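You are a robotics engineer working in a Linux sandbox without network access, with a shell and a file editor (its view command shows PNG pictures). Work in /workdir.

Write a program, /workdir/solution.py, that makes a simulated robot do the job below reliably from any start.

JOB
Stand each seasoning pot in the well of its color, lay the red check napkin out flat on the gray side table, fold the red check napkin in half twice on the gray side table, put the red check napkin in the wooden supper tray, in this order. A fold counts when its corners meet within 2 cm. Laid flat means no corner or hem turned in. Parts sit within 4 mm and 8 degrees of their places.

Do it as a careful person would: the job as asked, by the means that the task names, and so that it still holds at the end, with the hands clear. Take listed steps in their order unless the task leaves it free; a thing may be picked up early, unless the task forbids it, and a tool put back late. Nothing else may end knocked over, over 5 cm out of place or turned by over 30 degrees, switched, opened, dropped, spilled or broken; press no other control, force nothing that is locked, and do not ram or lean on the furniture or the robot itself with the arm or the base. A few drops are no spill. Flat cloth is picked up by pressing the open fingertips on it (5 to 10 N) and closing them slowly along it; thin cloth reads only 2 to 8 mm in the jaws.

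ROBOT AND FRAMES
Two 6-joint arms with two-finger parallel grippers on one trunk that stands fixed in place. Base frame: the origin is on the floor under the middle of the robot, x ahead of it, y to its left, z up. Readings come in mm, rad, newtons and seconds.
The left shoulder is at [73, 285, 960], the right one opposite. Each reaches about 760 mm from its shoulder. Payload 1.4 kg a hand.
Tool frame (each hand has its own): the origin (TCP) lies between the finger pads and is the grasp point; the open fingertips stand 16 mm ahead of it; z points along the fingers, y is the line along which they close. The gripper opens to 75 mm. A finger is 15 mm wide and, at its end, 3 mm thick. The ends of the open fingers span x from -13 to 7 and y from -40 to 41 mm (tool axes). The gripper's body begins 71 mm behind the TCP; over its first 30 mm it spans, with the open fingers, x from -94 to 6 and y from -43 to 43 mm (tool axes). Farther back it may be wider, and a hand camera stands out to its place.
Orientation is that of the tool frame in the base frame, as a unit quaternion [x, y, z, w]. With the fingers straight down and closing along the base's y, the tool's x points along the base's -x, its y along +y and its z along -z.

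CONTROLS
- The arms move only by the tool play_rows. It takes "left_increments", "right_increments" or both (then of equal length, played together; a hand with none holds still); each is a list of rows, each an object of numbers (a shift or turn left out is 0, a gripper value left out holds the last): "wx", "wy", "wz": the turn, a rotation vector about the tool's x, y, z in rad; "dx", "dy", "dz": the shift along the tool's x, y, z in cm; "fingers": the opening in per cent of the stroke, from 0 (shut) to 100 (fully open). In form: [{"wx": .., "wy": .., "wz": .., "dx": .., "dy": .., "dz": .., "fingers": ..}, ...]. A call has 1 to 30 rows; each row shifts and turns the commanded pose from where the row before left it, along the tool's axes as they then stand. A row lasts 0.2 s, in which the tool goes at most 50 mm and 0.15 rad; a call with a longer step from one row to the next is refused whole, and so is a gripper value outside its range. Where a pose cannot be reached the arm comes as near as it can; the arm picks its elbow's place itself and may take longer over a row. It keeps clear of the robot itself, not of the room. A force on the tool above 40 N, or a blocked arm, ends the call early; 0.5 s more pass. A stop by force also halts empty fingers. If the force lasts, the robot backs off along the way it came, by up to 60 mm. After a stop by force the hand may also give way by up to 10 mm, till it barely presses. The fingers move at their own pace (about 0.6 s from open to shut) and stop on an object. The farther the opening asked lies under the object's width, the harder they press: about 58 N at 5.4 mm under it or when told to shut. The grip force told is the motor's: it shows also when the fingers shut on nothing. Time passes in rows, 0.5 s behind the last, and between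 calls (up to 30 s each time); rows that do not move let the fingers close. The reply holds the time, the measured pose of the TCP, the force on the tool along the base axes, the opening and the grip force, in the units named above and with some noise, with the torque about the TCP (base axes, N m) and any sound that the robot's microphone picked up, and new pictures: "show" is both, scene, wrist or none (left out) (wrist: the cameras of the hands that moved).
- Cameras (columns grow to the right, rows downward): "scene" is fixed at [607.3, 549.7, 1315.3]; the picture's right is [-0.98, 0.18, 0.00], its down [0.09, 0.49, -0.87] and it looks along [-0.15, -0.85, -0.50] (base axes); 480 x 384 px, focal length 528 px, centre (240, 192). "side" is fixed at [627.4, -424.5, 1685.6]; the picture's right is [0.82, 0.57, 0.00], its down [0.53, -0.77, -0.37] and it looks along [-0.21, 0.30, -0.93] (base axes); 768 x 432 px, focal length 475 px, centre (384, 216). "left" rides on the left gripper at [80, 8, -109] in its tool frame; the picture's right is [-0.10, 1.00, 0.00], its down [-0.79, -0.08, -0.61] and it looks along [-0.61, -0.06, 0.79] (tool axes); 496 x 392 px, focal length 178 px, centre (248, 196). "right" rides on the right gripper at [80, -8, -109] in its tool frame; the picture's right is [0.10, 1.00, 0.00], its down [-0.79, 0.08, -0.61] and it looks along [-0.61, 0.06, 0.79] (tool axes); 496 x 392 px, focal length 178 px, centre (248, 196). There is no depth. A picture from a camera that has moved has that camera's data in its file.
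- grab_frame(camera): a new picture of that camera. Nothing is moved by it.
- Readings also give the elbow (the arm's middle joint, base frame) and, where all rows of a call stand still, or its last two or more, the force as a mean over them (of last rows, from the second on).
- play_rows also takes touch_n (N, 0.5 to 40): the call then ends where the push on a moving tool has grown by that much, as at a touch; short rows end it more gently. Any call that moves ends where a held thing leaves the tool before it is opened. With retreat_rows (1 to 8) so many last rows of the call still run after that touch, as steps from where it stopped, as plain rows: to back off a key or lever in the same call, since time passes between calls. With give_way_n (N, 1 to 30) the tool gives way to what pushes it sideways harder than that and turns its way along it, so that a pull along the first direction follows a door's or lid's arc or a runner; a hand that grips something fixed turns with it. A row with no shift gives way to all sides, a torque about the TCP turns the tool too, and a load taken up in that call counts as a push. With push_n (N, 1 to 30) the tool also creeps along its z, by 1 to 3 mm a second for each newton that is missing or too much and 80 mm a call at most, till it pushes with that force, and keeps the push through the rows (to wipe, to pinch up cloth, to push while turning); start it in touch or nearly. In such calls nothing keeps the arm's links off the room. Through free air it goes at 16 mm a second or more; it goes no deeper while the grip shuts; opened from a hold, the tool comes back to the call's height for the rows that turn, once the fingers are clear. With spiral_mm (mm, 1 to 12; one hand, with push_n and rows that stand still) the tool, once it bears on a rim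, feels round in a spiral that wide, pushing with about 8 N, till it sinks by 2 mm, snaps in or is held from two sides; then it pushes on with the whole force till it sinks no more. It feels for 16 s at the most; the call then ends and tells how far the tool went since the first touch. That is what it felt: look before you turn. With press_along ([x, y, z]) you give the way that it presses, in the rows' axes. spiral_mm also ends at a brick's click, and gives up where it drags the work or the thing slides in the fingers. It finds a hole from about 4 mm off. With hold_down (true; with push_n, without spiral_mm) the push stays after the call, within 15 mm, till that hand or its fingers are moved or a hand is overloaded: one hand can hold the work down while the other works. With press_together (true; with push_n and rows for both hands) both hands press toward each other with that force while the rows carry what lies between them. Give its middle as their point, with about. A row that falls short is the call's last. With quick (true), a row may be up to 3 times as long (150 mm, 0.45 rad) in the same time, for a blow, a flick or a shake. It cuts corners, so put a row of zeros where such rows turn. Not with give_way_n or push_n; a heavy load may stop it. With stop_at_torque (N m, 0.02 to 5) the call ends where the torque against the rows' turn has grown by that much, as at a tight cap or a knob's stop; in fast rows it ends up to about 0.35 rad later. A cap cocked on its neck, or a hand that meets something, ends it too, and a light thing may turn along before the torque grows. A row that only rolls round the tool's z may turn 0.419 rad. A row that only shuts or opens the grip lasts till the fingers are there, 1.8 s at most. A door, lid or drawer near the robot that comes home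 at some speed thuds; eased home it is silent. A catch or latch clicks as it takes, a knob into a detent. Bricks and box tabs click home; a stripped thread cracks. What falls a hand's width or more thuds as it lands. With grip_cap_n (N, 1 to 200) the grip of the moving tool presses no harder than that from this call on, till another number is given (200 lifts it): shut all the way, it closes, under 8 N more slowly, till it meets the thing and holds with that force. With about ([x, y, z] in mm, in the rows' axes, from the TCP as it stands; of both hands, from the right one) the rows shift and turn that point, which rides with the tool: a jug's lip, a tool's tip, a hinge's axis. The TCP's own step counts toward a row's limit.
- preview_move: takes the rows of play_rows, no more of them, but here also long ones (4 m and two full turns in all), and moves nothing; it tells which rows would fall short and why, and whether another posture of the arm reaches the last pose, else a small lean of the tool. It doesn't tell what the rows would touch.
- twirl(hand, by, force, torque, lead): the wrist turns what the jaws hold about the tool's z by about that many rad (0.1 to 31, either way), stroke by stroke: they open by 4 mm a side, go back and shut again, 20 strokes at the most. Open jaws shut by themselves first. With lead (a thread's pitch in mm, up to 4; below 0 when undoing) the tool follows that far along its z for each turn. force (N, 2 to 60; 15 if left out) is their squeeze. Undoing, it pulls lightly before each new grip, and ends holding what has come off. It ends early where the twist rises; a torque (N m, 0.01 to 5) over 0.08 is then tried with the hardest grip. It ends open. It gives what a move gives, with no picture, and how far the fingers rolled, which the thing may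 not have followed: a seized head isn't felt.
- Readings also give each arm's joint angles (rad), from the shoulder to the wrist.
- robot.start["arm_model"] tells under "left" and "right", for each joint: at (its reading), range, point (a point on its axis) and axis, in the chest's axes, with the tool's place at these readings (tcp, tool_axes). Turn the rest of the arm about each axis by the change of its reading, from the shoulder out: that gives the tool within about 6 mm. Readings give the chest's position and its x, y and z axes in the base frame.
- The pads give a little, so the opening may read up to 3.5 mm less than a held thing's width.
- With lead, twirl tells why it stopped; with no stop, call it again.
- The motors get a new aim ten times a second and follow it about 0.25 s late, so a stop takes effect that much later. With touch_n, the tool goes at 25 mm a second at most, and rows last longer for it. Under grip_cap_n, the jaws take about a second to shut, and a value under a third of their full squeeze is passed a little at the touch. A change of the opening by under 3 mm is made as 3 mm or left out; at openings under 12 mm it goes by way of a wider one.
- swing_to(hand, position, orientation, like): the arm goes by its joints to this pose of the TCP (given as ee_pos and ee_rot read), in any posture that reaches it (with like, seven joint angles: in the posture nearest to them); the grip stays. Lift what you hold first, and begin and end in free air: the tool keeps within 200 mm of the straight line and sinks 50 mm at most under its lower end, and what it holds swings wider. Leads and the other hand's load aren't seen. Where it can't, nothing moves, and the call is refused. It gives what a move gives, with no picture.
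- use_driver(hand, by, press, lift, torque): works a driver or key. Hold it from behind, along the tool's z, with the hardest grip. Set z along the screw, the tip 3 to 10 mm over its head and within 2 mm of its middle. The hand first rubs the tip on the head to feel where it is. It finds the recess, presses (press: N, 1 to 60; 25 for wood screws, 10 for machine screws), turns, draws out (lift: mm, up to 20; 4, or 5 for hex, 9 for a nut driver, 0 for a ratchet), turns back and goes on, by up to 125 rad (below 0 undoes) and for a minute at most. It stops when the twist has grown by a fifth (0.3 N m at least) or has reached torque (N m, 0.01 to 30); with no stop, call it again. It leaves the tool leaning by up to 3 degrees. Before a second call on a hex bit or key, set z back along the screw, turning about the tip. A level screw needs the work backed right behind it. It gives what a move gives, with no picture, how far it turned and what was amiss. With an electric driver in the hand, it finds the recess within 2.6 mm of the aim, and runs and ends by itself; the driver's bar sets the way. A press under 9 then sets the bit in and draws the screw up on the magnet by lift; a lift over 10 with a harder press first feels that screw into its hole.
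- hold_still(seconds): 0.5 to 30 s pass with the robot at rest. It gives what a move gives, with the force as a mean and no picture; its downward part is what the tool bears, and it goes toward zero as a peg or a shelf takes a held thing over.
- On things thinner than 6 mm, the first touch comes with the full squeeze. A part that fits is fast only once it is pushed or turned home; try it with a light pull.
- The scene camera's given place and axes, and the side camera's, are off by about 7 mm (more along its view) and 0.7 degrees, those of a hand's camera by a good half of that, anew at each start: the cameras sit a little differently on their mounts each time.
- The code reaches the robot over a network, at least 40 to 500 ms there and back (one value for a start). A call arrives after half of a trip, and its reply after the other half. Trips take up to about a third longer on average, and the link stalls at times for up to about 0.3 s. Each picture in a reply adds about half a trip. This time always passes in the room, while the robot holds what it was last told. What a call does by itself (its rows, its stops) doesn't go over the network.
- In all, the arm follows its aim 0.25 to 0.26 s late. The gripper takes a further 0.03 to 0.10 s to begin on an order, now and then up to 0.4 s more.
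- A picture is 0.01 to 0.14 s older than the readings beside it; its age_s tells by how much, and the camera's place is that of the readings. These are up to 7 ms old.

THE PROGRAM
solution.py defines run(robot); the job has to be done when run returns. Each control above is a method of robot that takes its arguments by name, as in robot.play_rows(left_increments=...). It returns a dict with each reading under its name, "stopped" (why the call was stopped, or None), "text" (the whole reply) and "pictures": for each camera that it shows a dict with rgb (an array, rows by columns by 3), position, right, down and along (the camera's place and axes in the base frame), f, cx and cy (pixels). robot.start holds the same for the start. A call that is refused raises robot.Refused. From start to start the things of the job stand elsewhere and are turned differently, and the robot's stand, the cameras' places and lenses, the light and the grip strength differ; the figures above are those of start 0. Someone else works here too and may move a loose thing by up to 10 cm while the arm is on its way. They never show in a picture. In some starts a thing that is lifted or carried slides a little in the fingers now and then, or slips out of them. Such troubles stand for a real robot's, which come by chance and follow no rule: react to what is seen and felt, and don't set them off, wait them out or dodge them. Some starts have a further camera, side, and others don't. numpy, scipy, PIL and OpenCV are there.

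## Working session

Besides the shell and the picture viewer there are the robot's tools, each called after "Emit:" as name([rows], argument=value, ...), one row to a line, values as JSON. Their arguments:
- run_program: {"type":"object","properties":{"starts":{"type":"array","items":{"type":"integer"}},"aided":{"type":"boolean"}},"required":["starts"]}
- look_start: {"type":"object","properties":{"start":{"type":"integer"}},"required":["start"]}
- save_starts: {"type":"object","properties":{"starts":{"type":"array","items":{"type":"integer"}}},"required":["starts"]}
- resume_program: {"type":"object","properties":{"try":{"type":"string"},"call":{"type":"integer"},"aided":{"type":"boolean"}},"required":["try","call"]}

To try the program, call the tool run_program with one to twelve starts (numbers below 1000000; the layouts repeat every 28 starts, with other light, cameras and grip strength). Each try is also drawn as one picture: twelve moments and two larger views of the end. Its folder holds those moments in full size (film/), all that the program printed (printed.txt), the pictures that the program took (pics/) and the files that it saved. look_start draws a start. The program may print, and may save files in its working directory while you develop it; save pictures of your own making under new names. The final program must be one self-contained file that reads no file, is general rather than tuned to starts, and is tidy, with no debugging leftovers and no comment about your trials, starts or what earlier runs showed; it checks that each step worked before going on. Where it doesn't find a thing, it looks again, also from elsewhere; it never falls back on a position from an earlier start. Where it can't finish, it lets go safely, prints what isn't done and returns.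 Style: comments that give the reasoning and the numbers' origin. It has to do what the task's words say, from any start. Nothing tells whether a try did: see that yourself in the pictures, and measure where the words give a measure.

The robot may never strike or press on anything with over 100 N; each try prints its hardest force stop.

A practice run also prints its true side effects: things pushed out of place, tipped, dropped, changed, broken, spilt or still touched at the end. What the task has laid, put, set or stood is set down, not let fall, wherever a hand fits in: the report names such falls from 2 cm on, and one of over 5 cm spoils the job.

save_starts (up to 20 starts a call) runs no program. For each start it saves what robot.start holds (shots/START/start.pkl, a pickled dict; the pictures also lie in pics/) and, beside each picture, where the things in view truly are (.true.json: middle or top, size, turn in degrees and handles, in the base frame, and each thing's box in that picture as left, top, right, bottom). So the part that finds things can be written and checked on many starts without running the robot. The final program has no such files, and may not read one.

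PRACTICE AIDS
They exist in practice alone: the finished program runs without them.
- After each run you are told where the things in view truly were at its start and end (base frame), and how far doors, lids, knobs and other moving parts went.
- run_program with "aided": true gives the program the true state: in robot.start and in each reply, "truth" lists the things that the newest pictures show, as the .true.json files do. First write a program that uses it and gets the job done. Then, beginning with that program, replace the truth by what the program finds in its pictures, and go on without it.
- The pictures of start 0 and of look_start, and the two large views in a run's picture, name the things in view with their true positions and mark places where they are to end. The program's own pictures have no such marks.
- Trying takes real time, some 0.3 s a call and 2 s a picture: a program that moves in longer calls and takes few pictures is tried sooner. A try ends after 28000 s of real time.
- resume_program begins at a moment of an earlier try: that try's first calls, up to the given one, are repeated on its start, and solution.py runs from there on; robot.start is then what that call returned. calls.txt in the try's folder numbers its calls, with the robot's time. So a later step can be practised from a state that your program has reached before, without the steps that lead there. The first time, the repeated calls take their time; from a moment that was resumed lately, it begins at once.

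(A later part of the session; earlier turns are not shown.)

```bash
cd /workdir && cat src/10_geometry.py src/20_view.py src/40_rig.py
```

```text
import re
from functools import partial

import cv2
import numpy as np
from scipy.spatial.transform import Rotation

# ---------------------------------------------------------------- dimensions
# All lengths are in mm. The sizes of the things were measured once, in pictures of them.
TABLE_Z = 740.0
TRAY_HALF = np.array([144.0, 114.0])   # outside; the wells are at the -x end
TRAY_RIM_Z, TRAY_FLOOR_Z, RING_Z = 764.0, 745.0, 762.0
BAY, BAY_HALF = np.array([27.0, 0, TRAY_FLOOR_Z]), np.array([109.0, 106.0])   # the compartment beside the wells
RING_RADIUS = 24.5
WELLS = np.array([[-111.2, (k - 1.5) * 54.33, RING_Z] for k in range(4)])
POT_RADIUS, POT_HEIGHT = 17.0, 57.0
# The tray stands in a corner of the room. In its frame: the wall behind it (x), the wall to its
# right (y), and the front, right side and top of boxes round other people's things and their leaning
# card on the table's left.
WALLS = (164.0, -170.0)
NEIGHBOURS = ((-250, 513, 750), (-45, 522, 810), (-135, 598, 830), (-135, 690, 905), (50, 535, 1100))

# The arms, from robot.start["arm_model"]; its third joint is fixed and is left out.
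SIDE = {"left": 1, "right": -1}
JOINT_MIN = np.array([-2.58, -1.535, 0.45, -1.535, 0.035, -2.059])   # 0.45: elbow nearly straight
JOINT_MAX = np.array([2.58, 2.059, 3.054, 1.535, 3.106, 2.059])
UPPER_ARM, FOREARM, WRIST_LINK = 264.0, np.array([245.0, 0, 60]), 74.0
WRIST_TO_TCP = np.array([-44.0, 0, -166.3])
DOWN = np.diag([-1.0, 1, -1])          # fingers straight down, closing along y
UP = np.array([0.0, 0, 1])
OTHER = {"left": "right", "right": "left"}
TRUNK_X, TRUNK_Z = 150.0, 1030.0       # a hand behind and below these meets the robot's trunk


class Trouble(Exception):
    """A step cannot be done as planned."""


# ------------------------------------------------------------------ geometry
def rot(v):
    return cv2.Rodrigues(np.asarray(v, float))[0]


def rotvec(R):
    return Rotation.from_matrix(R).as_rotvec()


def rot_x(a):
    return rot([a, 0, 0])


def rot_y(a):
    return rot([0, a, 0])


def rot_z(a):
    return rot([0, 0, a])


def unit(v):
    v = np.asarray(v, float)
    return v / (np.linalg.norm(v, axis=-1, keepdims=True) + 1e-9)


def ramp(x, zero, one):
    return np.clip((x - zero) / (one - zero), 0, 1)


def at(xy, z):
    return np.array([xy[0], xy[1], z], float)


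def wrap(degrees):
    return (degrees + 180) % 360 - 180


def towards(degrees):
    return np.array([np.cos(np.radians(degrees)), np.sin(np.radians(degrees)), 0])


def bearing(d):
    return np.degrees(np.arctan2(d[1], d[0]))


def aim(heading, lean=0.0):
    """Tool orientation with a level closing line: the fingers lean from straight down
    towards `heading` (both in degrees), and the camera is on the side they lean away from."""
    return rot_z(np.radians(heading)) @ rot_y(-np.radians(lean)) @ DOWN


def arm_base(hand):
    return np.array([60.0, 300.0 * SIDE[hand], 960.0])


def outward(hand, point):
    return unit(at(point - arm_base(hand), 0))


def forward(hand, q):
    """TCP position and orientation, and the places of shoulder, elbow and the two wrist joints."""
    s = -SIDE[hand]
    R = rot_z(s * q[0])
    joints = [arm_base(hand) + 20 * R[:, 0]]
    for turn, link in ((q[1], UPPER_ARM * UP), (q[2] - np.pi / 2, FOREARM),
                       (q[3] - np.pi / 2, -WRIST_LINK * UP)):
        R = R @ rot_y(turn)
        joints.append(joints[-1] + R @ link)
    R = R @ rot_x(-s * (q[4] - np.pi / 2)) @ rot_z(-s * q[5])
    return joints[-1] + R @ WRIST_TO_TCP, R @ DOWN, np.array(joints)


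def posture(hand, p, R):
    """Joint angles of the elbow-up posture, which are NaN where the arm is too short, and the
    places of the elbow and the two wrist joints. Here and below, poses may be stacked."""
    s = -SIDE[hand]
    M = R @ DOWN
    palm = p - M @ WRIST_TO_TCP
    x, y, z = np.moveaxis(palm - arm_base(hand), -1, 0)
    out = unit(np.stack([x, y, 0 * x], -1))
    along, across = (np.einsum("...i,...ij->j...", axis, M) for axis in (out, np.cross(UP, out)))
    pitch = np.arctan2(along[2], M[..., 2, 2])
    r, z = np.hypot(x, y) - 20 + WRIST_LINK * np.sin(pitch), z + WRIST_LINK * np.cos(pitch)
    a, b, c = UPPER_ARM, np.linalg.norm(FOREARM), np.hypot(r, z)
    shoulder = np.arctan2(r, z) - np.arccos(np.clip((a * a + c * c - b * b) / (2 * a * c), -1, 1))
    elbow = np.arccos(np.clip((c * c - a * a - b * b) / (2 * a * b), -1, 1)) + np.arctan2(FOREARM[2], FOREARM[0])
    q = np.stack([s * np.arctan2(y, x), shoulder, elbow, pitch - shoulder - elbow + np.pi,
                  np.pi / 2 + s * np.arcsin(np.clip(across[2], -1, 1)), -s * np.arctan2(across[0], across[1])], -1)

    def link(length, angle):
        return length * (np.sin(angle)[..., None] * out + np.cos(angle)[..., None] * UP)

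    places = arm_base(hand) + 20 * out + link(UPPER_ARM, shoulder), palm + link(WRIST_LINK, pitch), palm
    return np.where(((50 < c) & (c < a + b))[..., None], q, np.nan), places


def inverse(hand, p, R):
    q = posture(hand, p, R)[0]
    return None if np.isnan(q[0]) else q


HOME_JOINTS = inverse("right", np.array([290.0, -285, 980]), DOWN)


def between(a, b, t):
    """The pose at fraction t of the straight way from pose a to pose b."""
    return a[0] + t * (b[0] - a[0]), a[1] @ rot(t * rotvec(a[1].T @ b[1]))


def finger_hull(sign, opening):
    """Corners of one wedge-shaped finger in the tool frame."""
    half = opening / 2
    return np.array([[7, half, 16], [7, half + 3, 16], [-13, half, 16], [-13, half + 3, 16],
                     [7, half, -65], [7, half + 29, -58], [-94, half, -71],
                     [-94, half + 7, -71]]) * [1, sign, 1]


HAND_BODY = np.array([[x, y, z] for x, z in ((-94, -68), (8, -68), (0, -130)) for y in (-56, 56)], float)


FINGER_POINTS = 32


def carried(pose, points):
    """Points of the tool frame in the base frame."""
    return pose[0][..., None, :] + points @ np.swapaxes(pose[1], -1, -2)


def hand_points(hand, pose, opening):
    """Points that outline the fingers (the first FINGER_POINTS their ends), the body, the camera and the wrist."""
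    hulls = np.array([finger_hull(1, opening), finger_hull(-1, opening)])
    fingers = (hulls[:, :4] + np.linspace(0, 1, 9)[:, None, None, None] * (hulls[:, 4:] - hulls[:, :4])).reshape(-1, 3)
    rail = [[-96, y, -54] for y in (-45, -15, 15, 45)]
    camera = [[x, y + 8 * SIDE[hand], z] for x, z in ((70, -85), (108, -110), (85, -150)) for y in (-25, 0, 25)]
    # A motor stands out from the wrist by 95 mm, away from the shoulder.
    palm = pose[0] - pose[1] @ DOWN @ WRIST_TO_TCP
    out = unit((palm - arm_base(hand)) * [1, 1, 0])
    motor = [palm + x * out + y * np.cross(UP, out) for x, y in ((95, -30), (95, 30), (0, -45), (0, 45))]
    return np.concatenate([carried(pose, np.vstack([fingers, HAND_BODY, rail, camera])), np.stack(motor, -2)], -2)


def arm_balls(hand, pose):
    """Balls (rows of x, y, z, radius) that enclose the fingers, the hand's body, its camera, the wrist
    and the forearm, with the margin that the robot itself keeps between its arms."""
    elbow, wrist, palm = posture(hand, *pose)[1]
    parts = np.array([[-3, 0, 0, 24], [-22, 0, -32, 44], [-66, 24, -78, 46], [-66, -24, -78, 46], [-20, 24, -85, 46],
                      [-20, -24, -85, 46], [-44, 0, -150, 58], [82, 8 * SIDE[hand], -115, 46]], float)
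    motor = palm + 62 * unit((palm - arm_base(hand)) * [1, 1, 0])
    links = np.stack([motor] + [wrist + t * (elbow - wrist) for t in (0, 0.25, 0.5, 0.75, 1)], -2)
    centres = np.concatenate([carried(pose, parts[:, :3]), links], -2)
    return np.concatenate([centres, 0 * centres[..., :1] + np.r_[parts[:, 3], [46] * 6][:, None]], -1)


def gap_between(a, b):
    """The least gap between two sets of balls; leading axes are broadcast."""
    a, b = a[..., :, None, :], b[..., None, :, :]
    return (np.linalg.norm(a[..., :3] - b[..., :3], axis=-1) - a[..., 3] - b[..., 3]).min((-1, -2))


# ------------------------------------------------------------------ pictures
def sample(image, uv):
    """Bilinear look-up at picture points of any shape; zero outside the picture."""
    flat = np.clip(np.asarray(uv, np.float32).reshape(-1, 2) - 0.5, -1e4, 1e4)
    padded = np.zeros((-(-max(len(flat), 1) // 1000) * 1000, 2), np.float32)
    padded[:len(flat)] = flat
    values = cv2.remap(image, padded.reshape(-1, 1000, 2), None, cv2.INTER_LINEAR)
    return values.reshape((-1,) + image.shape[2:])[:len(flat)].reshape(np.shape(uv)[:-1] + image.shape[2:])


def project(camera, points):
    p, R, f, centre = camera
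    d = (np.asarray(points, float) - p) @ R
    return centre + f * d[..., :2] / np.maximum(d[..., 2:], 1e-3)


def chroma(image):
    """log(R/G) and log(G/B): colour that does not depend on how brightly a thing is lit."""
    log = np.log(np.maximum(image, 1))
    return log[..., 0] - log[..., 1], log[..., 1] - log[..., 2]


class View:
    """One picture, white-balanced, with the readings that belong to it."""

    def __init__(self, name, picture, reading):
        self.name = name
        image = picture["rgb"].astype(np.float32) + 4
        u, v = chroma(image)
        # The table and the walls are gray and fill most of every picture.
        gray = (abs(u) < 0.25) & (abs(v) < 0.25) & (image[..., 1] > 55)
        if gray.sum() > 500:
            image *= np.exp([-np.median(u[gray]), 0, np.median(v[gray])]).astype(np.float32)
        self.image = image
        u, v = chroma(cv2.GaussianBlur(image, (0, 0), 0.7))
        # The tray's wood has u about 0.4 and v about 0.6; red things have v near 0.
        self.wood = (ramp(v, 0.22, 0.36) * ramp(u, 0.08, 0.2) * ramp(u - v, 0.3, 0.12)).astype(np.float32)
        axes = np.array([picture["right"], picture["down"], picture["along"]], float).T
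        self.told = (np.array(picture["position"], float), Rotation.from_matrix(axes).as_matrix(),
                     picture["f"], np.array([picture["cx"], picture["cy"]]))
        self.camera = self.told
        self.free = np.ones(image.shape[:2], np.float32)
        if name in SIDE:
            self.joints = np.delete(reading[name + "_joint angles"], 2)
            self.read = read_pose(reading, name)
            self.tool = self.read
            self.opening = reading[name + "_gripper_width"]

    def project(self, points):
        return project(self.camera, points)

    def on_plane(self, uv, z):
        p, R, f, centre = self.camera
        uv = (np.asarray(uv, float) - centre) / f
        ray = np.concatenate([uv, np.ones(uv.shape[:-1] + (1,))], -1) @ R.T
        return p + ray * (z - p[2]) / np.minimum(ray[..., 2:], -1e-3)

    def hide(self, points, margin=3):
        """Mark the outline of a convex body as not to be looked at."""
        p, R = self.camera[:2]
        if np.all((points - p) @ R[:, 2] > 5):
            hull = cv2.convexHull(np.clip(self.project(points), -5e3, 5e3).astype(np.int32))
            cv2.fillConvexPoly(self.free, hull, 0)
            cv2.polylines(self.free, [hull], True, 0, 2 * margin)

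    def hide_hand(self, tool, opening, margin=3):
        p, R = tool
        for part in (finger_hull(1, opening), finger_hull(-1, opening), HAND_BODY):
            self.hide(p + part @ R.T, margin)

    def normals(self, points, tangents, inward):
        """Where edge points show, and the edges' normals in the picture, on the side of `inward`."""
        uv = self.project(points)
        t = unit(self.project(points + tangents) - uv)
        n = np.c_[-t[:, 1], t[:, 0]]
        return uv, n * np.sign(((self.project(points + inward) - uv) * n).sum(1))[:, None]

    def edges(self, inside, uv, n, reach):
        """Search along normals for the step from a region (`inside`, 0 to 1, behind the normal)
        to anything else. Returns the sub-pixel places and which were found."""
        s = np.arange(-reach - 2, reach + 2.01, 0.5)
        line = uv[:, None] + s[None, :, None] * n[:, None]
        colour, region, free = sample(self.image, line), sample(inside, line), sample(self.free, line) > 0.99
        i = np.arange(4, len(s) - 4)
        step = np.linalg.norm(colour[:, i + 1] - colour[:, i - 1], axis=2) / (colour[:, i].mean(2) + 20)
        score = (step * np.maximum(region[:, i - 4], region[:, i - 3])
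                 * (1 - np.minimum(region[:, i + 4], region[:, i + 3]))
                 * free[:, i - 4] * free[:, i + 4] * np.exp(-0.5 * (s[i] / reach) ** 2))
        k = i[score.argmax(1)]
        # The edge lies where the colour has gone half of the way from one side to the other.
        piece = colour[np.arange(len(uv))[:, None], k[:, None] + np.arange(-3, 4)]
        change = piece[:, -1] - piece[:, 0]
        gone = ((piece - piece[:, :1]) * change[:, None]).sum(2) / ((change ** 2).sum(1)[:, None] + 1e-6)
        offset = s[k] + 1.25 - 0.5 * np.clip(gone[:, 1:-1], 0, 1).sum(1)
        return uv + offset[:, None] * n, score.max(1) > 0.04


def read_pose(reading, hand):
    return np.array(reading[hand + "_ee_pos"], float), Rotation.from_quat(reading[hand + "_ee_rot"]).as_matrix()


# -------------------------------------------------------------------- motion
def increments(poses):
    """The rows that lead from each of these poses to the next."""
    steps = [np.r_[R0.T @ (p1 - p0) / 10, rotvec(R0.T @ R1)] for (p0, R0), (p1, R1) in zip(poses, poses[1:])]
    return [dict(zip(("dx", "dy", "dz", "wx", "wy", "wz"), step.tolist())) for step in steps]


class Rig:
    """Both arms, commanded by true poses: (position, rotation) pairs in the base frame."""

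    def __init__(self, robot):
        self.robot, self.reading = robot, robot.start
        self.command = {hand: read_pose(self.reading, hand) for hand in SIDE}
        self.touched = {}   # hand: its height when a stop or a push last shifted its command
        self.fixed = [name for name in robot.start["pictures"] if name not in SIDE]
        self.cal = Calibration(np.zeros(3), self.fixed + list(SIDE))
        self.room = None   # the tray's frame at the start, which tells where the walls are
        self.pots = {}   # colour: middle of the cap, for the pots that stand somewhere
        self.dice = np.random.default_rng(0)
        self.handled = None   # the colour of the pot that the fingers are meant to touch

    def joints(self, hand):
        return np.delete(self.reading[hand + "_joint angles"], 2)

    def tool(self, hand):
        """Where the hand is."""
        return self.cal.true_tool(hand, self.joints(hand), read_pose(self.reading, hand))

    def goal(self, hand):
        """Where the hand was last told to be."""
        q = inverse(hand, *self.command[hand])
        return self.cal.true_tool(hand, self.joints(hand) if q is None else q, self.command[hand])

    def opening(self, hand):
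        return self.reading[hand + "_gripper_width"]

    def clearance(self, hand, pose, opening=75.0, ignore=None, trunk=True):
        """The least gap between the hand and the trunk or the room, pots included and the table's top left out."""
        points = hand_points(hand, pose, opening)
        x, y, z = np.moveaxis(points, -1, 0)
        u, v, _ = np.moveaxis(within(self.room, points), -1, 0)
        gaps = [WALLS[0] - u, v - WALLS[1]] + trunk * [np.maximum(x - TRUNK_X, z - TRUNK_Z)]
        gaps += [np.max([front - u, right - v, z - top], 0) for front, right, top in NEIGHBOURS]
        gaps += [np.maximum(np.hypot(x - cap[0], y - cap[1]) - POT_RADIUS, z - cap[2] - CAP_RISE)
                 for colour, cap in self.pots.items() if colour != ignore]
        return np.min(gaps, (0, -1))

    def slack(self, hand, pose):
        """How far (rad) the arm stays from its joints' limits in this pose; below 0 out of reach."""
        q = self.cal.read_joints(hand, pose)
        return -1.0 if q is None else min((q - JOINT_MIN).min(), (JOINT_MAX - q).min())

    def play(self, rows, **options):
        """Play rows for one or both hands; returns why they stopped early, or None."""
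        self.reading = self.robot.play_rows(**{hand + "_increments": r for hand, r in rows.items()}, **options)
        lost = self.reading["stopped"] or "push_n" in options or "out of reach" in self.reading["text"]
        for hand in rows:
            p, R = self.command[hand]
            for row in rows[hand]:
                p = p + R @ [10 * row.get(k, 0) for k in ("dx", "dy", "dz")]
                R = R @ rot([row.get(k, 0) for k in ("wx", "wy", "wz")])
            self.command[hand] = p, R
            # A stop or a push shifts the command by an unknown amount. The reading stands in
            # for it, and does so well once the hand has come free of what it touched.
            height = self.tool(hand)[0][2]
            if lost or height > self.touched.get(hand, np.inf) + 8:
                self.command[hand] = read_pose(self.reading, hand)
                self.touched[hand] = height if lost else np.inf
        return self.reading["stopped"]

    def told(self, hand, pose):
        """What to ask for so that the hand truly gets this pose."""
        q = self.cal.read_joints(hand, pose)
        if q is None:
            raise Trouble(f"the {hand} hand does not reach {pose[0].round()}")
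        return forward(hand, q)[:2]

    def allows(self, paths):
        """Whether the robot itself finds that its arms get through these poses and past each other."""
        try:
            text = self.robot.preview_move(**{
                hand + "_increments": increments([self.command[hand]] + [self.told(hand, pose) for pose in poses])
                for hand, poses in paths.items()})["text"]
        except (Trouble, self.robot.Refused) as e:
            LOG('   PREVIEW refused', e)
            return False
        if 'every row' not in text: LOG('   PREVIEW', text[:200])
        return "other arm" not in text and all(float(mm) < 20 for mm in re.findall(r"short by ([\d.]+)", text))

    def move(self, paths, step=40.0, opening=None, **options):
        """Go along straight lines through lists of poses, one list for each hand that moves,
        by `step` mm a row at the most. Returns why the move stopped early, or None."""
        paths = {hand: [self.goal(hand)] + poses for hand, poses in paths.items()}
        counts = np.max([[1 + int(max(np.linalg.norm(p1 - p0) / step, np.linalg.norm(rotvec(R0.T @ R1)) / min(0.13, step / 120)))
                          for (p0, R0), (p1, R1) in zip(poses, poses[1:])] for poses in paths.values()], 0)
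        rows = {}
        for hand, poses in paths.items():
            fine = [between(a, b, (i + 1) / count) for a, b, count in zip(poses, poses[1:], counts) for i in range(count)]
            # The robot keeps clear of itself, but it does not know the room.
            stack = tuple(np.array(part) for part in zip(poses[0], *fine))
            gaps = self.clearance(hand, stack, self.opening(hand) if opening is None else opening, self.handled, trunk=False)
            if gaps.min() < min(0, gaps[0]) - 3:
                raise Trouble(f"the {hand} hand has no way to {poses[-1][0].round()}")
            rows[hand] = increments([self.command[hand]] + [self.told(hand, pose) for pose in fine])
            if opening is not None:
                rows[hand][0]["fingers"] = opening / 0.75
        for first in range(0, counts.sum(), 30):
            if self.play({hand: r[first:first + 30] for hand, r in rows.items()}, **options):
                return self.reading["stopped"]
        return None

    def go(self, paths, **options):
        """A move through free air, where nothing should stop it."""
        stopped = self.move(paths, **options)
        if stopped:
            raise Trouble(stopped)

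    def grip(self, openings, **options):
        self.play({hand: [{"fingers": mm / 0.75}] for hand, mm in openings.items()}, **options)

    def look(self, name):
        """A new picture, placed by the calibration, with the hands masked out."""
        view = View(name, self.robot.grab_frame(camera=name)["pictures"][name], self.reading)
        self.cal.pose_view(view)
        if name in SIDE:
            view.hide_hand(view.tool, view.opening)
        return view

    def travel(self, hand, pose, opening=None, step=40.0):
        """Go from one pose above all things to another, by the roomiest of a few ways."""
        start = self.goal(hand)
        floor = min(start[0][2], pose[0][2])
        hub = np.array([330.0, 240 * SIDE[hand], max(floor, 930)])
        out, back = [(p - 110 * outward(hand, p) + 20 * UP, R) for p, R in (start, pose)]
        ways = [[pose], [(pose[0], start[1]), pose], [(start[0], pose[1]), pose], [back, pose], [out, pose],
                [out, back, pose], [(hub, start[1]), (hub, pose[1]), pose]]
        q0, q1 = inverse(hand, *start), inverse(hand, *pose)
        if q0 is not None and q1 is not None:
            arc = [forward(hand, q)[:2] for q in np.linspace(q0, q1, int(abs(q1 - q0).max() / 0.25) + 2)[1:-1]]
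            ways.append([(at(p, max(p[2], floor)), R) for p, R in arc] + [pose])
        other = arm_balls(OTHER[hand], self.goal(OTHER[hand]))

        def gap(pose):
            return min(self.clearance(hand, pose, self.opening(hand)), gap_between(arm_balls(hand, pose), other) + 10)

        enough = min(20, gap(start) - 2, gap(pose) - 2)

        def room(way):
            poses = [between(a, b, t) for a, b in zip([start] + way, way) for t in np.linspace(0, 1, 4 + 12 // len(way))[1:]]
            if min(self.slack(hand, pose) for pose in poses) < 0:
                return -np.inf
            return min([enough] + [gap(pose) for pose in poses])

        rooms = [room(way) for way in ways]
        for k in np.argsort(-np.array(rooms), kind="stable"):
            # A way with ample room needs no second opinion.
            if rooms[k] >= 20 or self.allows({hand: ways[k]}):
                return self.go({hand: ways[k]}, opening=opening, step=step)
        raise Trouble(f"the {hand} hand has no way to {pose[0].round()}")

    def settle(self, hand, pose, tolerance=0.8):
        """The soft joints come to rest a little off their command; move it until they don't."""
        for _ in range(3):
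            miss = pose[0] - self.tool(hand)[0]
            if np.linalg.norm(miss) > tolerance:
                self.go({hand: [(self.goal(hand)[0] + miss, pose[1])]}, step=10)

    def rise(self, hands, mm, **options):
        self.go({hand: [(self.goal(hand)[0] + mm * UP, self.goal(hand)[1])] for hand in hands}, **options)

    def press(self, hand, rows, newtons, **options):
        """Press straight down, however the hand leans."""
        return self.play({hand: rows}, push_n=newtons, press_along=(-self.tool(hand)[1][2]).tolist(), **options)

    def park(self, hand):
        """High up in front of its own shoulder, out of the other hand's way."""
        self.travel(hand, (np.array([215.0, 320 * SIDE[hand], 1000]), aim(0, 5)))

    def park_both(self):
        """The hand that is nearer to the trunk may be in the other one's way."""
        first, second = sorted(SIDE, key=lambda hand: self.tool(hand)[0][0])
        try:
            self.park(first)
        except Trouble:
            first, second = second, first
            self.park(first)
        self.park(second)

    def look_from(self, hand, pose):
        self.travel(hand, pose)
        return self.look(hand)

    def vantage(self, hand, target, height, heading, lean, tilt=0.0):
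        """A pose with the TCP at `height` from which the camera sees `target` just above the
        fingertips. It leans further if the arm is too short, and stands further ahead if the trunk
        is in the way. None if there is no such pose."""
        for more, ahead in [(5 * k, 0) for k in range(9)] + [(0, 20 * k) for k in range(1, 8)]:
            R = aim(heading, lean + more) @ rot_x(np.radians(tilt))
            sight = R @ [-0.33, 0, 0.94]
            camera = R @ [80, 0, -109]
            p = target + sight * (height + camera[2] - target[2]) / sight[2] - camera + [ahead, 0, 0]
            if self.slack(hand, (p, R)) > 0.1 and self.clearance(hand, (p, R)) > 25:
                return p, R
        return None

    def calibrate(self):
        """Find the tray, then look at it with each hand from several sides. Returns the pictures."""
        views = [View(name, picture, self.reading) for name, picture in self.robot.start["pictures"].items()]
        tray = find_tray(views)
        if tray is None:
            raise Trouble("the tray is not to be seen")
        self.cal.state[:3] = tray
        for view in views:
            if view.name in self.fixed:
                self.cal.see_tray(view, rough=True)
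        self.room = self.cal.tray.copy()
        self.park("left")
        tours = {"right": [(-110, 0, 960, 0, 10, 0), (-90, 30, 900, -40, 5, 10), (-100, 60, 940, -30, 15, -10),
                           (-140, 20, 880, 15, 0, -8), (-80, 90, 960, 10, 15, 12)],
                 "left": [(-70, 60, 960, -70, 30, 0), (-90, 60, 900, -45, 35, 12), (-60, 80, 920, -90, 30, -15),
                          (-60, 70, 990, -60, 40, 0), (-70, 90, 880, -65, 25, 5)]}
        seen = []
        for hand, tour in tours.items():
            poses = [self.vantage(hand, place(self.cal.tray, [x, y, 750]), *angles) for x, y, *angles in tour]
            views = [self.look_from(hand, pose) for pose in poses if pose]
            self.cal.see_fingertips(views)
            fits = 0
            for view in views + views[:2]:
                view.free[:] = 1
                self.cal.pose_view(view)
                view.hide_hand(view.tool, view.opening)
                fits += self.cal.see_tray(view, rough=fits < 2)
            if fits < 2:
                raise Trouble(f"the {hand} hand's camera does not find the tray")
            self.park(hand)
            seen += views
        self.room = self.cal.tray.copy()
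        return seen
```

```bash
cd /workdir && cat src/60_clothsight.py src/70_clothmoves.py
```

```text
# ---------------------------------------------------------- seeing the napkin
CHECK, CHECKS = 14.8, 20   # the napkin has 20 by 20 checks: red where two stripes cross, pink on one, white on none


def disc(pixels):
    return cv2.getStructuringElement(cv2.MORPH_ELLIPSE, (pixels, pixels))


class Sight:
    """A level region seen from above, each point in the view that looks down on it most steeply."""

    def __init__(self, views, low, high, z):
        # The two hands' views disagree by some mm, so only those of the last hand are joined.
        planes = [Map(view, low, high, z, 1.5) for view in views if view.name == views[-1].name]
        self.plane, self.xy = planes[0], planes[0].xy
        merit = np.array([cv2.erode(plane.seen, disc(5)) / (1 + (plane.lean(self.xy) ** 2).sum(2)) for plane in planes])
        best = merit.argmax(0)[None, ..., None]
        self.rgb = np.take_along_axis(np.array([plane.rgb for plane in planes]), best, 0)[0]
        self.seen = (merit.max(0) > 0).astype(np.float32)
        u, v = chroma(cv2.GaussianBlur(self.rgb, (0, 0), 0.7))
        tinted = (u > 0.22) & (v < 0.28) & (self.seen > 0)   # wood is yellower
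        closed = cv2.morphologyEx(np.pad(tinted, 20).astype(np.uint8), cv2.MORPH_CLOSE, disc(19))[20:-20, 20:-20]
        self.reddish = cv2.morphologyEx(closed, cv2.MORPH_OPEN, disc(5))
        count, labels, stats, _ = cv2.connectedComponentsWithStats(self.reddish)
        self.cloth = (labels == 1 + stats[1:, 4].argmax() if count > 1 else labels > 0).astype(np.float32)
        self.points = self.xy[self.cloth > 0]
        self.area = len(self.points) * 1.5 ** 2
        # The number of stripes at each point. Red has u near 1.3, and pink a third of that.
        red = np.percentile(u[self.cloth > 0], 88) if self.area else 1.3
        self.stripes = (np.interp(u / red, [0.06, 0.33, 0.9], [0, 1, 2]) * tinted.any() * (v < 0.35) * self.seen).astype(np.float32)
        self.patches = patches(self)
        # Raised cloth is displaced differently in each view, which breaks the checks where two of them meet.
        self.parts = [Sight([view], low, high, z) for view in views if len(views) > 1]

    def read(self, layer, xy):
        return self.plane.read(layer, np.asarray(xy)[..., :2])

    def shift_in(self, view, point):
        """How far the cloth round `point` lies from here in another view, and how badly the two match."""
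        near = Sight([view], point - 60, point + 60, self.plane.z)
        weight = near.seen * np.exp(-0.5 * ((near.xy - point[:2]) ** 2).sum(2) / 25 ** 2)
        shifts = np.mgrid[-13:14, -13:14].reshape(2, -1).T   # the pattern repeats after two checks
        misfit = np.array([(weight * (near.stripes - self.read(self.stripes, near.xy - shift)) ** 2).sum()
                           for shift in shifts]) / (weight.sum() + 1e-6)
        return at(shifts[misfit < misfit.min() + 0.01].mean(0), 0), misfit.min()

    def outline(self, point, along, out):
        """Points of the napkin's outline from `point` on, 5 mm apart, until it turns off by 35 degrees."""
        offsets = [0.0] * 5
        for s in range(5, 300, 5):
            across = offsets[-1] + np.arange(-12, 13)
            inside = self.read(self.cloth, point + s * along + across[:, None] * out) > 0.5
            offset = across[0] + inside.sum()
            if not inside[:3].all() or inside[-3:].any() or abs(offset - offsets[-5]) > 17:
                break
            offsets.append(offset)
        return point + 5 * np.arange(len(offsets) - 4)[:, None] * along + np.array(offsets[4:])[:, None] * out


def junctions(sight):
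    """Places where a red, a white and two pink checks meet, and the direction to the red one."""
    step = sight.plane.step
    grid = np.mgrid[-7:8, -7:8].transpose(1, 2, 0) * step
    window = (np.linalg.norm(grid, axis=2) < 10.6).astype(np.float32)
    window /= window.sum()
    level = sight.stripes - 1
    angles = np.arange(0, 360, 10)
    misfit = []
    for angle in angles:
        pattern = np.tanh(grid @ rot_z(np.radians(angle - 45))[:2, :2] / 2.5).mean(2).astype(np.float32)
        misfit.append((window * pattern ** 2).sum() - 2 * cv2.filter2D(level, -1, window * pattern))
    misfit = np.array(misfit) + cv2.filter2D(level ** 2, -1, window)
    least = misfit.min(0)
    i, j = np.nonzero((least < 0.14) & (least == cv2.erode(least, disc(11))))
    # Places and directions between the samples come from weighted means round each minimum.
    weight = np.exp(-misfit / 0.03).astype(np.float32)
    sums = [cv2.blur(layer, (5, 5))[i, j] for layer in
            (weight.sum(0), weight.sum(0)[..., None] * sight.xy, np.tensordot(weight, circle(36), (0, 0)))]
    places, reds = sums[1] / sums[0][:, None], unit(sums[2])
    # At a hem the table passes for a white check, but not for a pink one.
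    across = 8 * reds[:, ::-1] * [-1, 1]
    true = np.minimum(sight.read(sight.stripes, places + across), sight.read(sight.stripes, places - across)) > 0.45
    return places[true], reds[true]


STEPS = np.array([[1, 0], [0, 1], [-1, 0], [0, -1]])


def linked(places, reds):
    """Which junctions are neighbours. Only the sides of whole checks count, so that a link
    does not jump from one layer of cloth to another that happens to lie alike."""
    way = places[None] - places[:, None]
    along = unit(way)
    slant = (along * reds[:, None]).sum(2)
    mirrored = reds[:, None] - 2 * slant[..., None] * along   # a neighbour's red check is the mirror image
    links = ((abs(np.linalg.norm(way, axis=2) - CHECK) < 4.5) & (abs(abs(slant) - 0.69) < 0.23)
             & ((mirrored * reds[None]).sum(2) > 0.9))
    links = (links & links.T).astype(np.float32)
    diagonal = (links @ links == 2) & ~np.eye(len(places), dtype=bool)
    return (links > 0) & (diagonal.astype(np.float32) @ links > 0)


class Patch:
    """A piece of the napkin whose checks can be followed without a break. `nodes` holds, for each
    junction's column and row, its place and the directions of rising columns and rows there.
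    `hems` holds, for each of the STEPS, the junctions in the last line before a hem."""

    def __init__(self, sight, places, reds, links, seed, taken):
        self.nodes = {}
        queue = [((0, 0), seed)]
        for index, k in queue:
            if index not in self.nodes and not taken[k]:
                axes = rot_z(np.radians(bearing(reds[k]) - bearing((-1.0) ** np.array(index))))[:2, :2].T
                self.nodes[index], taken[k] = (places[k], axes), True
                queue += [(tuple(index + STEPS[(STEPS @ axes @ (places[j] - places[k])).argmax()]), j)
                          for j in np.flatnonzero(links[k])]
        self.hems = []
        for out in STEPS:
            last = [index for index in self.nodes if tuple(index + out) not in self.nodes
                    and abs(self.hem_depth(sight, index, out) - CHECK) < 4.5]
            lines = [out @ index for index in last]
            self.hems.append([index for index in last if out @ index == max(lines, key=lines.count)])

    def lines(self):
        """For each of the STEPS, how many of them lead to the last line of junctions."""
        return np.array([out @ hem[0] if hem else max(out @ index for index in self.nodes)
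                         for out, hem in zip(STEPS, self.hems)])

    def around(self, index, reach=2.0):
        """The place at this column and row, which need not be whole, and the steps to the next ones."""
        offsets = np.array(list(self.nodes)) - index
        weight = 1 / (1 + ((offsets / reach) ** 2).sum(1, keepdims=True)) ** 2
        places = np.array([place for place, _ in self.nodes.values()])
        fit = np.linalg.lstsq(weight * np.c_[np.ones(len(offsets)), offsets], weight * places, rcond=None)[0]
        return fit[0], fit[1:]

    def hem_depth(self, sight, index, out):
        """How far beyond a junction, in the grid's direction `out`, the checks end on the bare table; or 0."""
        place, axes = self.nodes[index]
        red = (-1.0) ** np.array(index)   # towards the stripes
        along = (red * (out == 0)) @ axes
        depths = np.arange(3, 28.0)
        lines = place + depths[:, None, None] * (out @ axes) + CHECK / 2 * np.array([[-1], [0.7], [1], [1.3]]) * along
        stripes = sight.read(sight.stripes, lines)
        plain, striped, level = stripes[:, 0], stripes[:, 1:].mean(1), 1 + (red @ out > 0)
        if (sight.read(sight.seen, lines).min() < 0.9 or max(striped[-7:].mean(), plain[-7:].mean()) > 0.25
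                or abs(striped[:7].mean() - level) > 0.5 or abs(plain[:7].mean() - level + 1) > 0.45):
            return 0
        return depths[3] + (striped[3:] > 0.4 * striped[2:7].mean()).sum() - 0.5


def patches(sight):
    """All patches, the largest first."""
    places, reds = junctions(sight)
    links = linked(places, reds)
    taken = ~links.any(1)
    found = [Patch(sight, places, reds, links, seed, taken) for seed in np.argsort(-links.sum(1)) if not taken[seed]]
    return sorted(found, key=lambda patch: -len(patch.nodes))


# ------------------------------------------------------------- handling cloth
TIP = np.array([6.0, 0, 16])   # the end of the fingers' edge that touches first when the hand leans
CLOTH_Z = TABLE_Z + 3
# The orientations a hand may take, as heading, lean and tilt in the frame of the cloth it holds.
# The ridge that a pinch raises runs along that frame's x at the headings 0 and 180.
ANGLE_GRID = np.mgrid[-180:180:15, 4:69:8, -45:46:15].reshape(3, -1).T
TURNS = np.array([aim(heading, lean) @ rot_x(np.radians(tilt)) for heading, lean, tilt in ANGLE_GRID])
HOVER = 80.0   # over the cloth, where a hand is clear of any heap
PINCH_OPENING, RIDGE_OPENING = 44.0, 73.0
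BARRED = 1e4   # the cost of what cannot be done


def degrees_between(A, B):
    """The angles between all orientations of one stack and all of another."""
    return np.degrees(np.arccos(np.clip((A.reshape(-1, 9) @ B.reshape(-1, 9).T - 1) / 2, -1, 1)))


def tip(rig, hand):
    p, R = rig.tool(hand)
    return p + R @ TIP


def tip_pose(point, R):
    return point - R @ TIP, R


class Station:
    """A point on the way of one or both hands: where their fingertips are, how the cloth between
    the fingers is turned, and how much it matters that they don't twist it. The hands in `strokes` bear
    on the table, and need room along a straight stroke from there: upwards for a pinch, which takes
    both fingertips, or sideways for smoothing, which takes the one that goes ahead."""

    def __init__(self, tips, frame, care=1.0, strokes=()):
        self.tips, self.frame, self.care, self.strokes = tips, frame, care, dict(strokes)

    def choices(self, rig, hand, opening):
        """The orientations that the arm reaches and that have room, their costs, and the arm's balls."""
        stroke, across = self.strokes.get(hand, np.zeros(3)), TURNS[:, :, 1] @ self.frame.T
        if stroke[2]:
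            k = np.flatnonzero((ANGLE_GRID[:, 2] == 0) & (ANGLE_GRID[:, 1] > 10))
        else:
            k, opening = np.flatnonzero((across @ stroke) * across[:, 2] < 1), 25
        points = [self.tips[hand] + s * self.strokes[hand] for s in (1, 0.5) if hand in self.strokes] + [self.tips[hand]]
        for point in points:
            p, R = tip_pose(point, self.frame @ TURNS[k])
            q = posture(hand, p - rig.cal.shift(hand, R), R)[0] - rig.cal.joint_error(hand, HOME_JOINTS)
            reached = np.minimum(q - JOINT_MIN, JOINT_MAX - q).min(1) > 0.06
            k, elbow = k[reached], q[reached, 2]
        poses = [tip_pose(point, self.frame @ TURNS[k]) for point in points]
        gap = np.min([np.minimum(rig.clearance(hand, pose, opening), over_work(rig, hand_points(hand, pose, opening)))
                      for pose in poses], 0)
        twist, _, tilt = np.degrees(np.arcsin(TURNS[k, :, 1].T.clip(-1, 1)))
        cost = (self.care * ((twist / 20) ** 2 + (tilt / 35) ** 2) + ((ANGLE_GRID[k, 1] - 12) / 30) ** 2
                + 4 * ramp(elbow, 0.85, 0.55) + 4 * ramp(gap, 16, 4))
        balls = np.concatenate([arm_balls(hand, pose) for pose in poses[::-1]], -2)
        return poses[0][1][gap > 4], cost[gap > 4], balls[gap > 4]


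def over_work(rig, points):
    """The least gap between a hand's points and the tray's walls or, but for the fingers, the table."""
    u, v, z = np.moveaxis(within(rig.cal.tray, points), -1, 0)
    outside = np.maximum(abs(u) - TRAY_HALF[0], abs(v) - TRAY_HALF[1])
    inside = np.minimum(BAY_HALF[0] - abs(u - BAY[0]), BAY_HALF[1] - abs(v))
    return np.minimum(np.max([outside, inside, z - TRAY_RIM_Z], 0).min(-1), z[..., FINGER_POINTS:].min(-1) - CLOTH_Z)


def plan_way(rig, stations, opening, held=False, margin=0):
    """The cost and each hand's poses at all stations; None if there is no such way.
    With `held`, the way goes on from the hands' present orientations.

    Each hand's cheapest chain of orientations is found by dynamic programming. The hands take
    turns at it, each keeping clear of the other's last chain."""
    choices = {}
    for i in np.argsort([not station.strokes for station in stations], kind="stable"):
        for hand in stations[i].tips:
            choices[hand, i] = stations[i].choices(rig, hand, opening)
            if not len(choices[hand, i][0]):
                return None
    hands, chosen, costs = list(stations[-1].tips), {}, {}
    for hand in hands * len(hands):
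        total, before, back = np.zeros(1), rig.goal(hand)[1][None] if held else None, {}
        for i in [i for i, station in enumerate(stations) if hand in station.tips]:
            R, cost, balls = choices[hand, i]
            other = OTHER[hand], i
            if other in choices:
                # At first the other hand is only known to need room round its fingertips.
                theirs = choices[other][2]
                gap = gap_between(balls, theirs[chosen[other]] if other in chosen else theirs[0, :1] + [0, 0, 30, 15]) - margin
                cost = cost + 2 * ramp(gap, 15, 0) + np.maximum(-gap, 0) + BARRED * (gap < -6)
            turn = np.zeros((1, len(R))) if before is None else degrees_between(before, R)
            ways = total[:, None] + (turn / 25) ** 2 + BARRED * (turn > 55)
            back[i], total, before = ways.argmin(0), ways.min(0) + cost, R
        k, costs[hand] = total.argmin(), total.min()
        for i in reversed(back):
            chosen[hand, i], k = k, back[i][k]
    if max(costs.values()) > BARRED:
        return None
    return sum(costs.values()), [{hand: tip_pose(point, choices[hand, i][0][chosen[hand, i]])
                                  for hand, point in station.tips.items()} for i, station in enumerate(stations)]


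def taking(tips, frame, care):
    """The stations for pinching these points, one hand after the other. The hand that holds already may lean aside."""
    stations, holding = [], {}
    for hand, point in tips.items():
        stations.append(Station({**holding, hand: point}, frame, 2 * care, {hand: HOVER * UP}))
        holding[hand] = point + 10 * UP
    return stations


def paths(way):
    return {hand: [poses[hand] for poses in way] for hand in way[0]}


def held_way(rig, stations, opening):
    """A way on from here for what the hands hold, which the robot itself agrees with; or None."""
    for margin in (0, 12, 24):
        plan = plan_way(rig, stations, opening, True, margin)
        if plan and rig.allows(paths(plan[1])):
            return plan[1]
    return None


def follow(rig, way, step=20):
    """Go through these poses. If the cloth slips from one hand, the other still has to set it down."""
    while way:
        stopped = rig.move(paths(way), step=step)
        if not stopped:
            return
        if "left the tool" not in stopped:
            raise Trouble(stopped)
        far = [sum(np.linalg.norm(rig.tool(hand)[0] - poses[hand][0]) for hand in poses) for poses in way]
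        way = way[min(np.argmin(far) + 1, len(way) - 1):]


def press_way(hand, point, R):
    """Leaning fingers skid outwards under a push straight down; a push that leans back as much doesn't."""
    out = outward(hand, point)
    return unit(-UP - out * np.tan(0.8 * np.arcsin(R[:, 2] @ out)))


def press_cloth(rig, hand, rows, newtons, **options):
    R = rig.tool(hand)[1]
    way = press_way(hand, tip(rig, hand), R)
    rig.play({hand: rows}, push_n=-newtons * way[2], press_along=(way @ R).tolist(), **options)


def holds_cloth(rig, hand):
    return 0.4 < rig.opening(hand) < 15   # empty fingers read 0, one thickness about 1


def touch(rig, hand, point, R, opening, newtons):
    """From above, press the open fingertips on this point of the cloth."""
    way = press_way(hand, point, R)
    near = tip_pose(point + 5 * way / way[2], R)
    rig.go({hand: [(near[0] + 25 * UP, R)]}, opening=opening)
    rig.go({hand: [near]}, step=12)
    rig.settle(hand, near, 1.5)
    press_cloth(rig, hand, [{}] * 5, newtons)
    # The soft wrist comes to rest askew, and a finger that bears harder would drag the cloth from under the other.
    tilts = []
    for _ in range(4):
        R = rig.tool(hand)[1]
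        tilt = np.arcsin(R[2, 1])
        tilts.append(np.degrees(tilt))
        if abs(tilt) < np.radians(0.25):
            break
        turn = -tilt * np.cross(R[:, 1], UP) @ R
        press_cloth(rig, hand, [dict(zip(("wx", "wy", "wz"), turn.clip(-0.08, 0.08))), {}], newtons, about=TIP.tolist())
    LOG('   pressed', hand, within(rig.room, point)[:2], ANGLES(R), tip(rig, hand) - point, 'tilts', np.array(tilts), rig.reading[hand + '_moment'])


def closing(rig, hand, opening, stride):
    """Rows that close the fingers to this opening, by `stride` mm each."""
    start = min(rig.opening(hand), 75)
    return [{"fingers": mm / 0.75} for mm in np.linspace(start, opening, 2 + int(abs(start - opening) / stride))[1:]]


def pinch(rig, hand, point, R, inward=np.zeros(3)):
    """Press the fingertips on the cloth, shut them and lift a little. True if they hold it.
    The second attempt is firmer, and is made `inward` of the first."""
    for again in (0, 1):
        touch(rig, hand, point + again * inward, R, PINCH_OPENING + 6 * again, 6 + 3 * again)
        press_cloth(rig, hand, closing(rig, hand, 0, 12), 6 + 3 * again)
        rig.move({hand: [tip_pose(tip(rig, hand) + 8 * UP, R)]}, step=10)
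        LOG('   pinched', tip(rig, hand) - point, 'w', rig.opening(hand), 't', rig.reading['t'])
        if holds_cloth(rig, hand):
            return True
    return False


def take_crest(rig, hand, point, R, opening=RIDGE_OPENING, narrow=25, height=13):
    """Raise a ridge and take it by its crest. Shut any further on the table, one finger would
    slip before the other and the upper layer over the lower one, which would spoil a fold."""
    touch(rig, hand, point, R, opening, 8)
    press_cloth(rig, hand, closing(rig, hand, narrow, 12), 8)
    crest = tip_pose(point + (height - 3) * UP, R)
    rig.move({hand: [crest]}, step=10)
    rig.settle(hand, crest, 1)
    rig.play({hand: closing(rig, hand, 0, 4)})
    LOG('   crest', tip(rig, hand) - point, 'w', rig.opening(hand), 't', rig.reading['t'])
    return holds_cloth(rig, hand)


def take(rig, way, opening, sight=None, grab=pinch):
    """Grab the cloth as planned by `taking`. With the `sight` that the plan rests on, each hand first looks
    from close by where its point really is. Returns the points taken; if one hand fails, both
    let go, and it returns None."""
    hands = list(way[-1])
    turns = {hand: poses[hand][1] for hand, poses in zip(hands, way)}
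    points = {hand: poses[hand][0] + poses[hand][1] @ TIP for hand, poses in zip(hands, way)}
    for hand in hands[::-1] if sight else ():
        rig.travel(hand, tip_pose(points[hand] + HOVER * UP, turns[hand]), opening=opening)
        shift, misfit = sight.shift_in(rig.look(hand), points[hand])
        LOG('   close', hand, shift[:2], round(misfit, 2))
        if misfit < 0.2:   # flat cloth matches to 0.05; what stands up does not match at all
            points[hand] = points[hand] + shift
        if hand != hands[0]:
            rig.park(hand)
    for i, hand in enumerate(hands):
        if i:
            follow(rig, [{hands[0]: tip_pose(points[hands[0]] + 10 * UP, way[1][hands[0]][1])}])
        rig.travel(hand, tip_pose(points[hand] + HOVER * UP, turns[hand]), opening=opening)
        if not (rig.allows({hand: [tip_pose(points[hand], turns[hand])]}) and grab(rig, hand, points[hand], turns[hand])):
            let_go(rig, hands[i::-1])
            return None
    return points


def let_go(rig, hands, opening=36):
    rig.grip({hand: opening for hand in hands})
    withdraw(rig, hands)


def unpinch(rig, hand, stroke):
    """Press, ease the grip and slide along `stroke`, which draws the pinch's ridge flat."""
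    press_cloth(rig, hand, [{}] * 4, 5)
    slide = dict(zip(("dx", "dy", "dz"), stroke @ rig.tool(hand)[1] / 120))
    press_cloth(rig, hand, [{"fingers": 14 / 0.75}] + 12 * [slide], 4)


def withdraw(rig, hands):
    """Draw open fingers back along themselves, and up."""
    for hand in hands:
        p, R = rig.tool(hand)
        ways = [[(first, R), (at(first - back * outward(hand, p), max(first[2], 835)), R)]
                for first in (p - 25 * R[:, 2] + 10 * UP, p + 30 * UP) for back in (0, 25, 60, -25)]
        rig.go({hand: max(ways, key=lambda way: min(min(rig.slack(hand, pose), rig.clearance(hand, pose, rig.opening(hand)) / 30, 0.1)
                                                    for pose in way))}, step=20)
```

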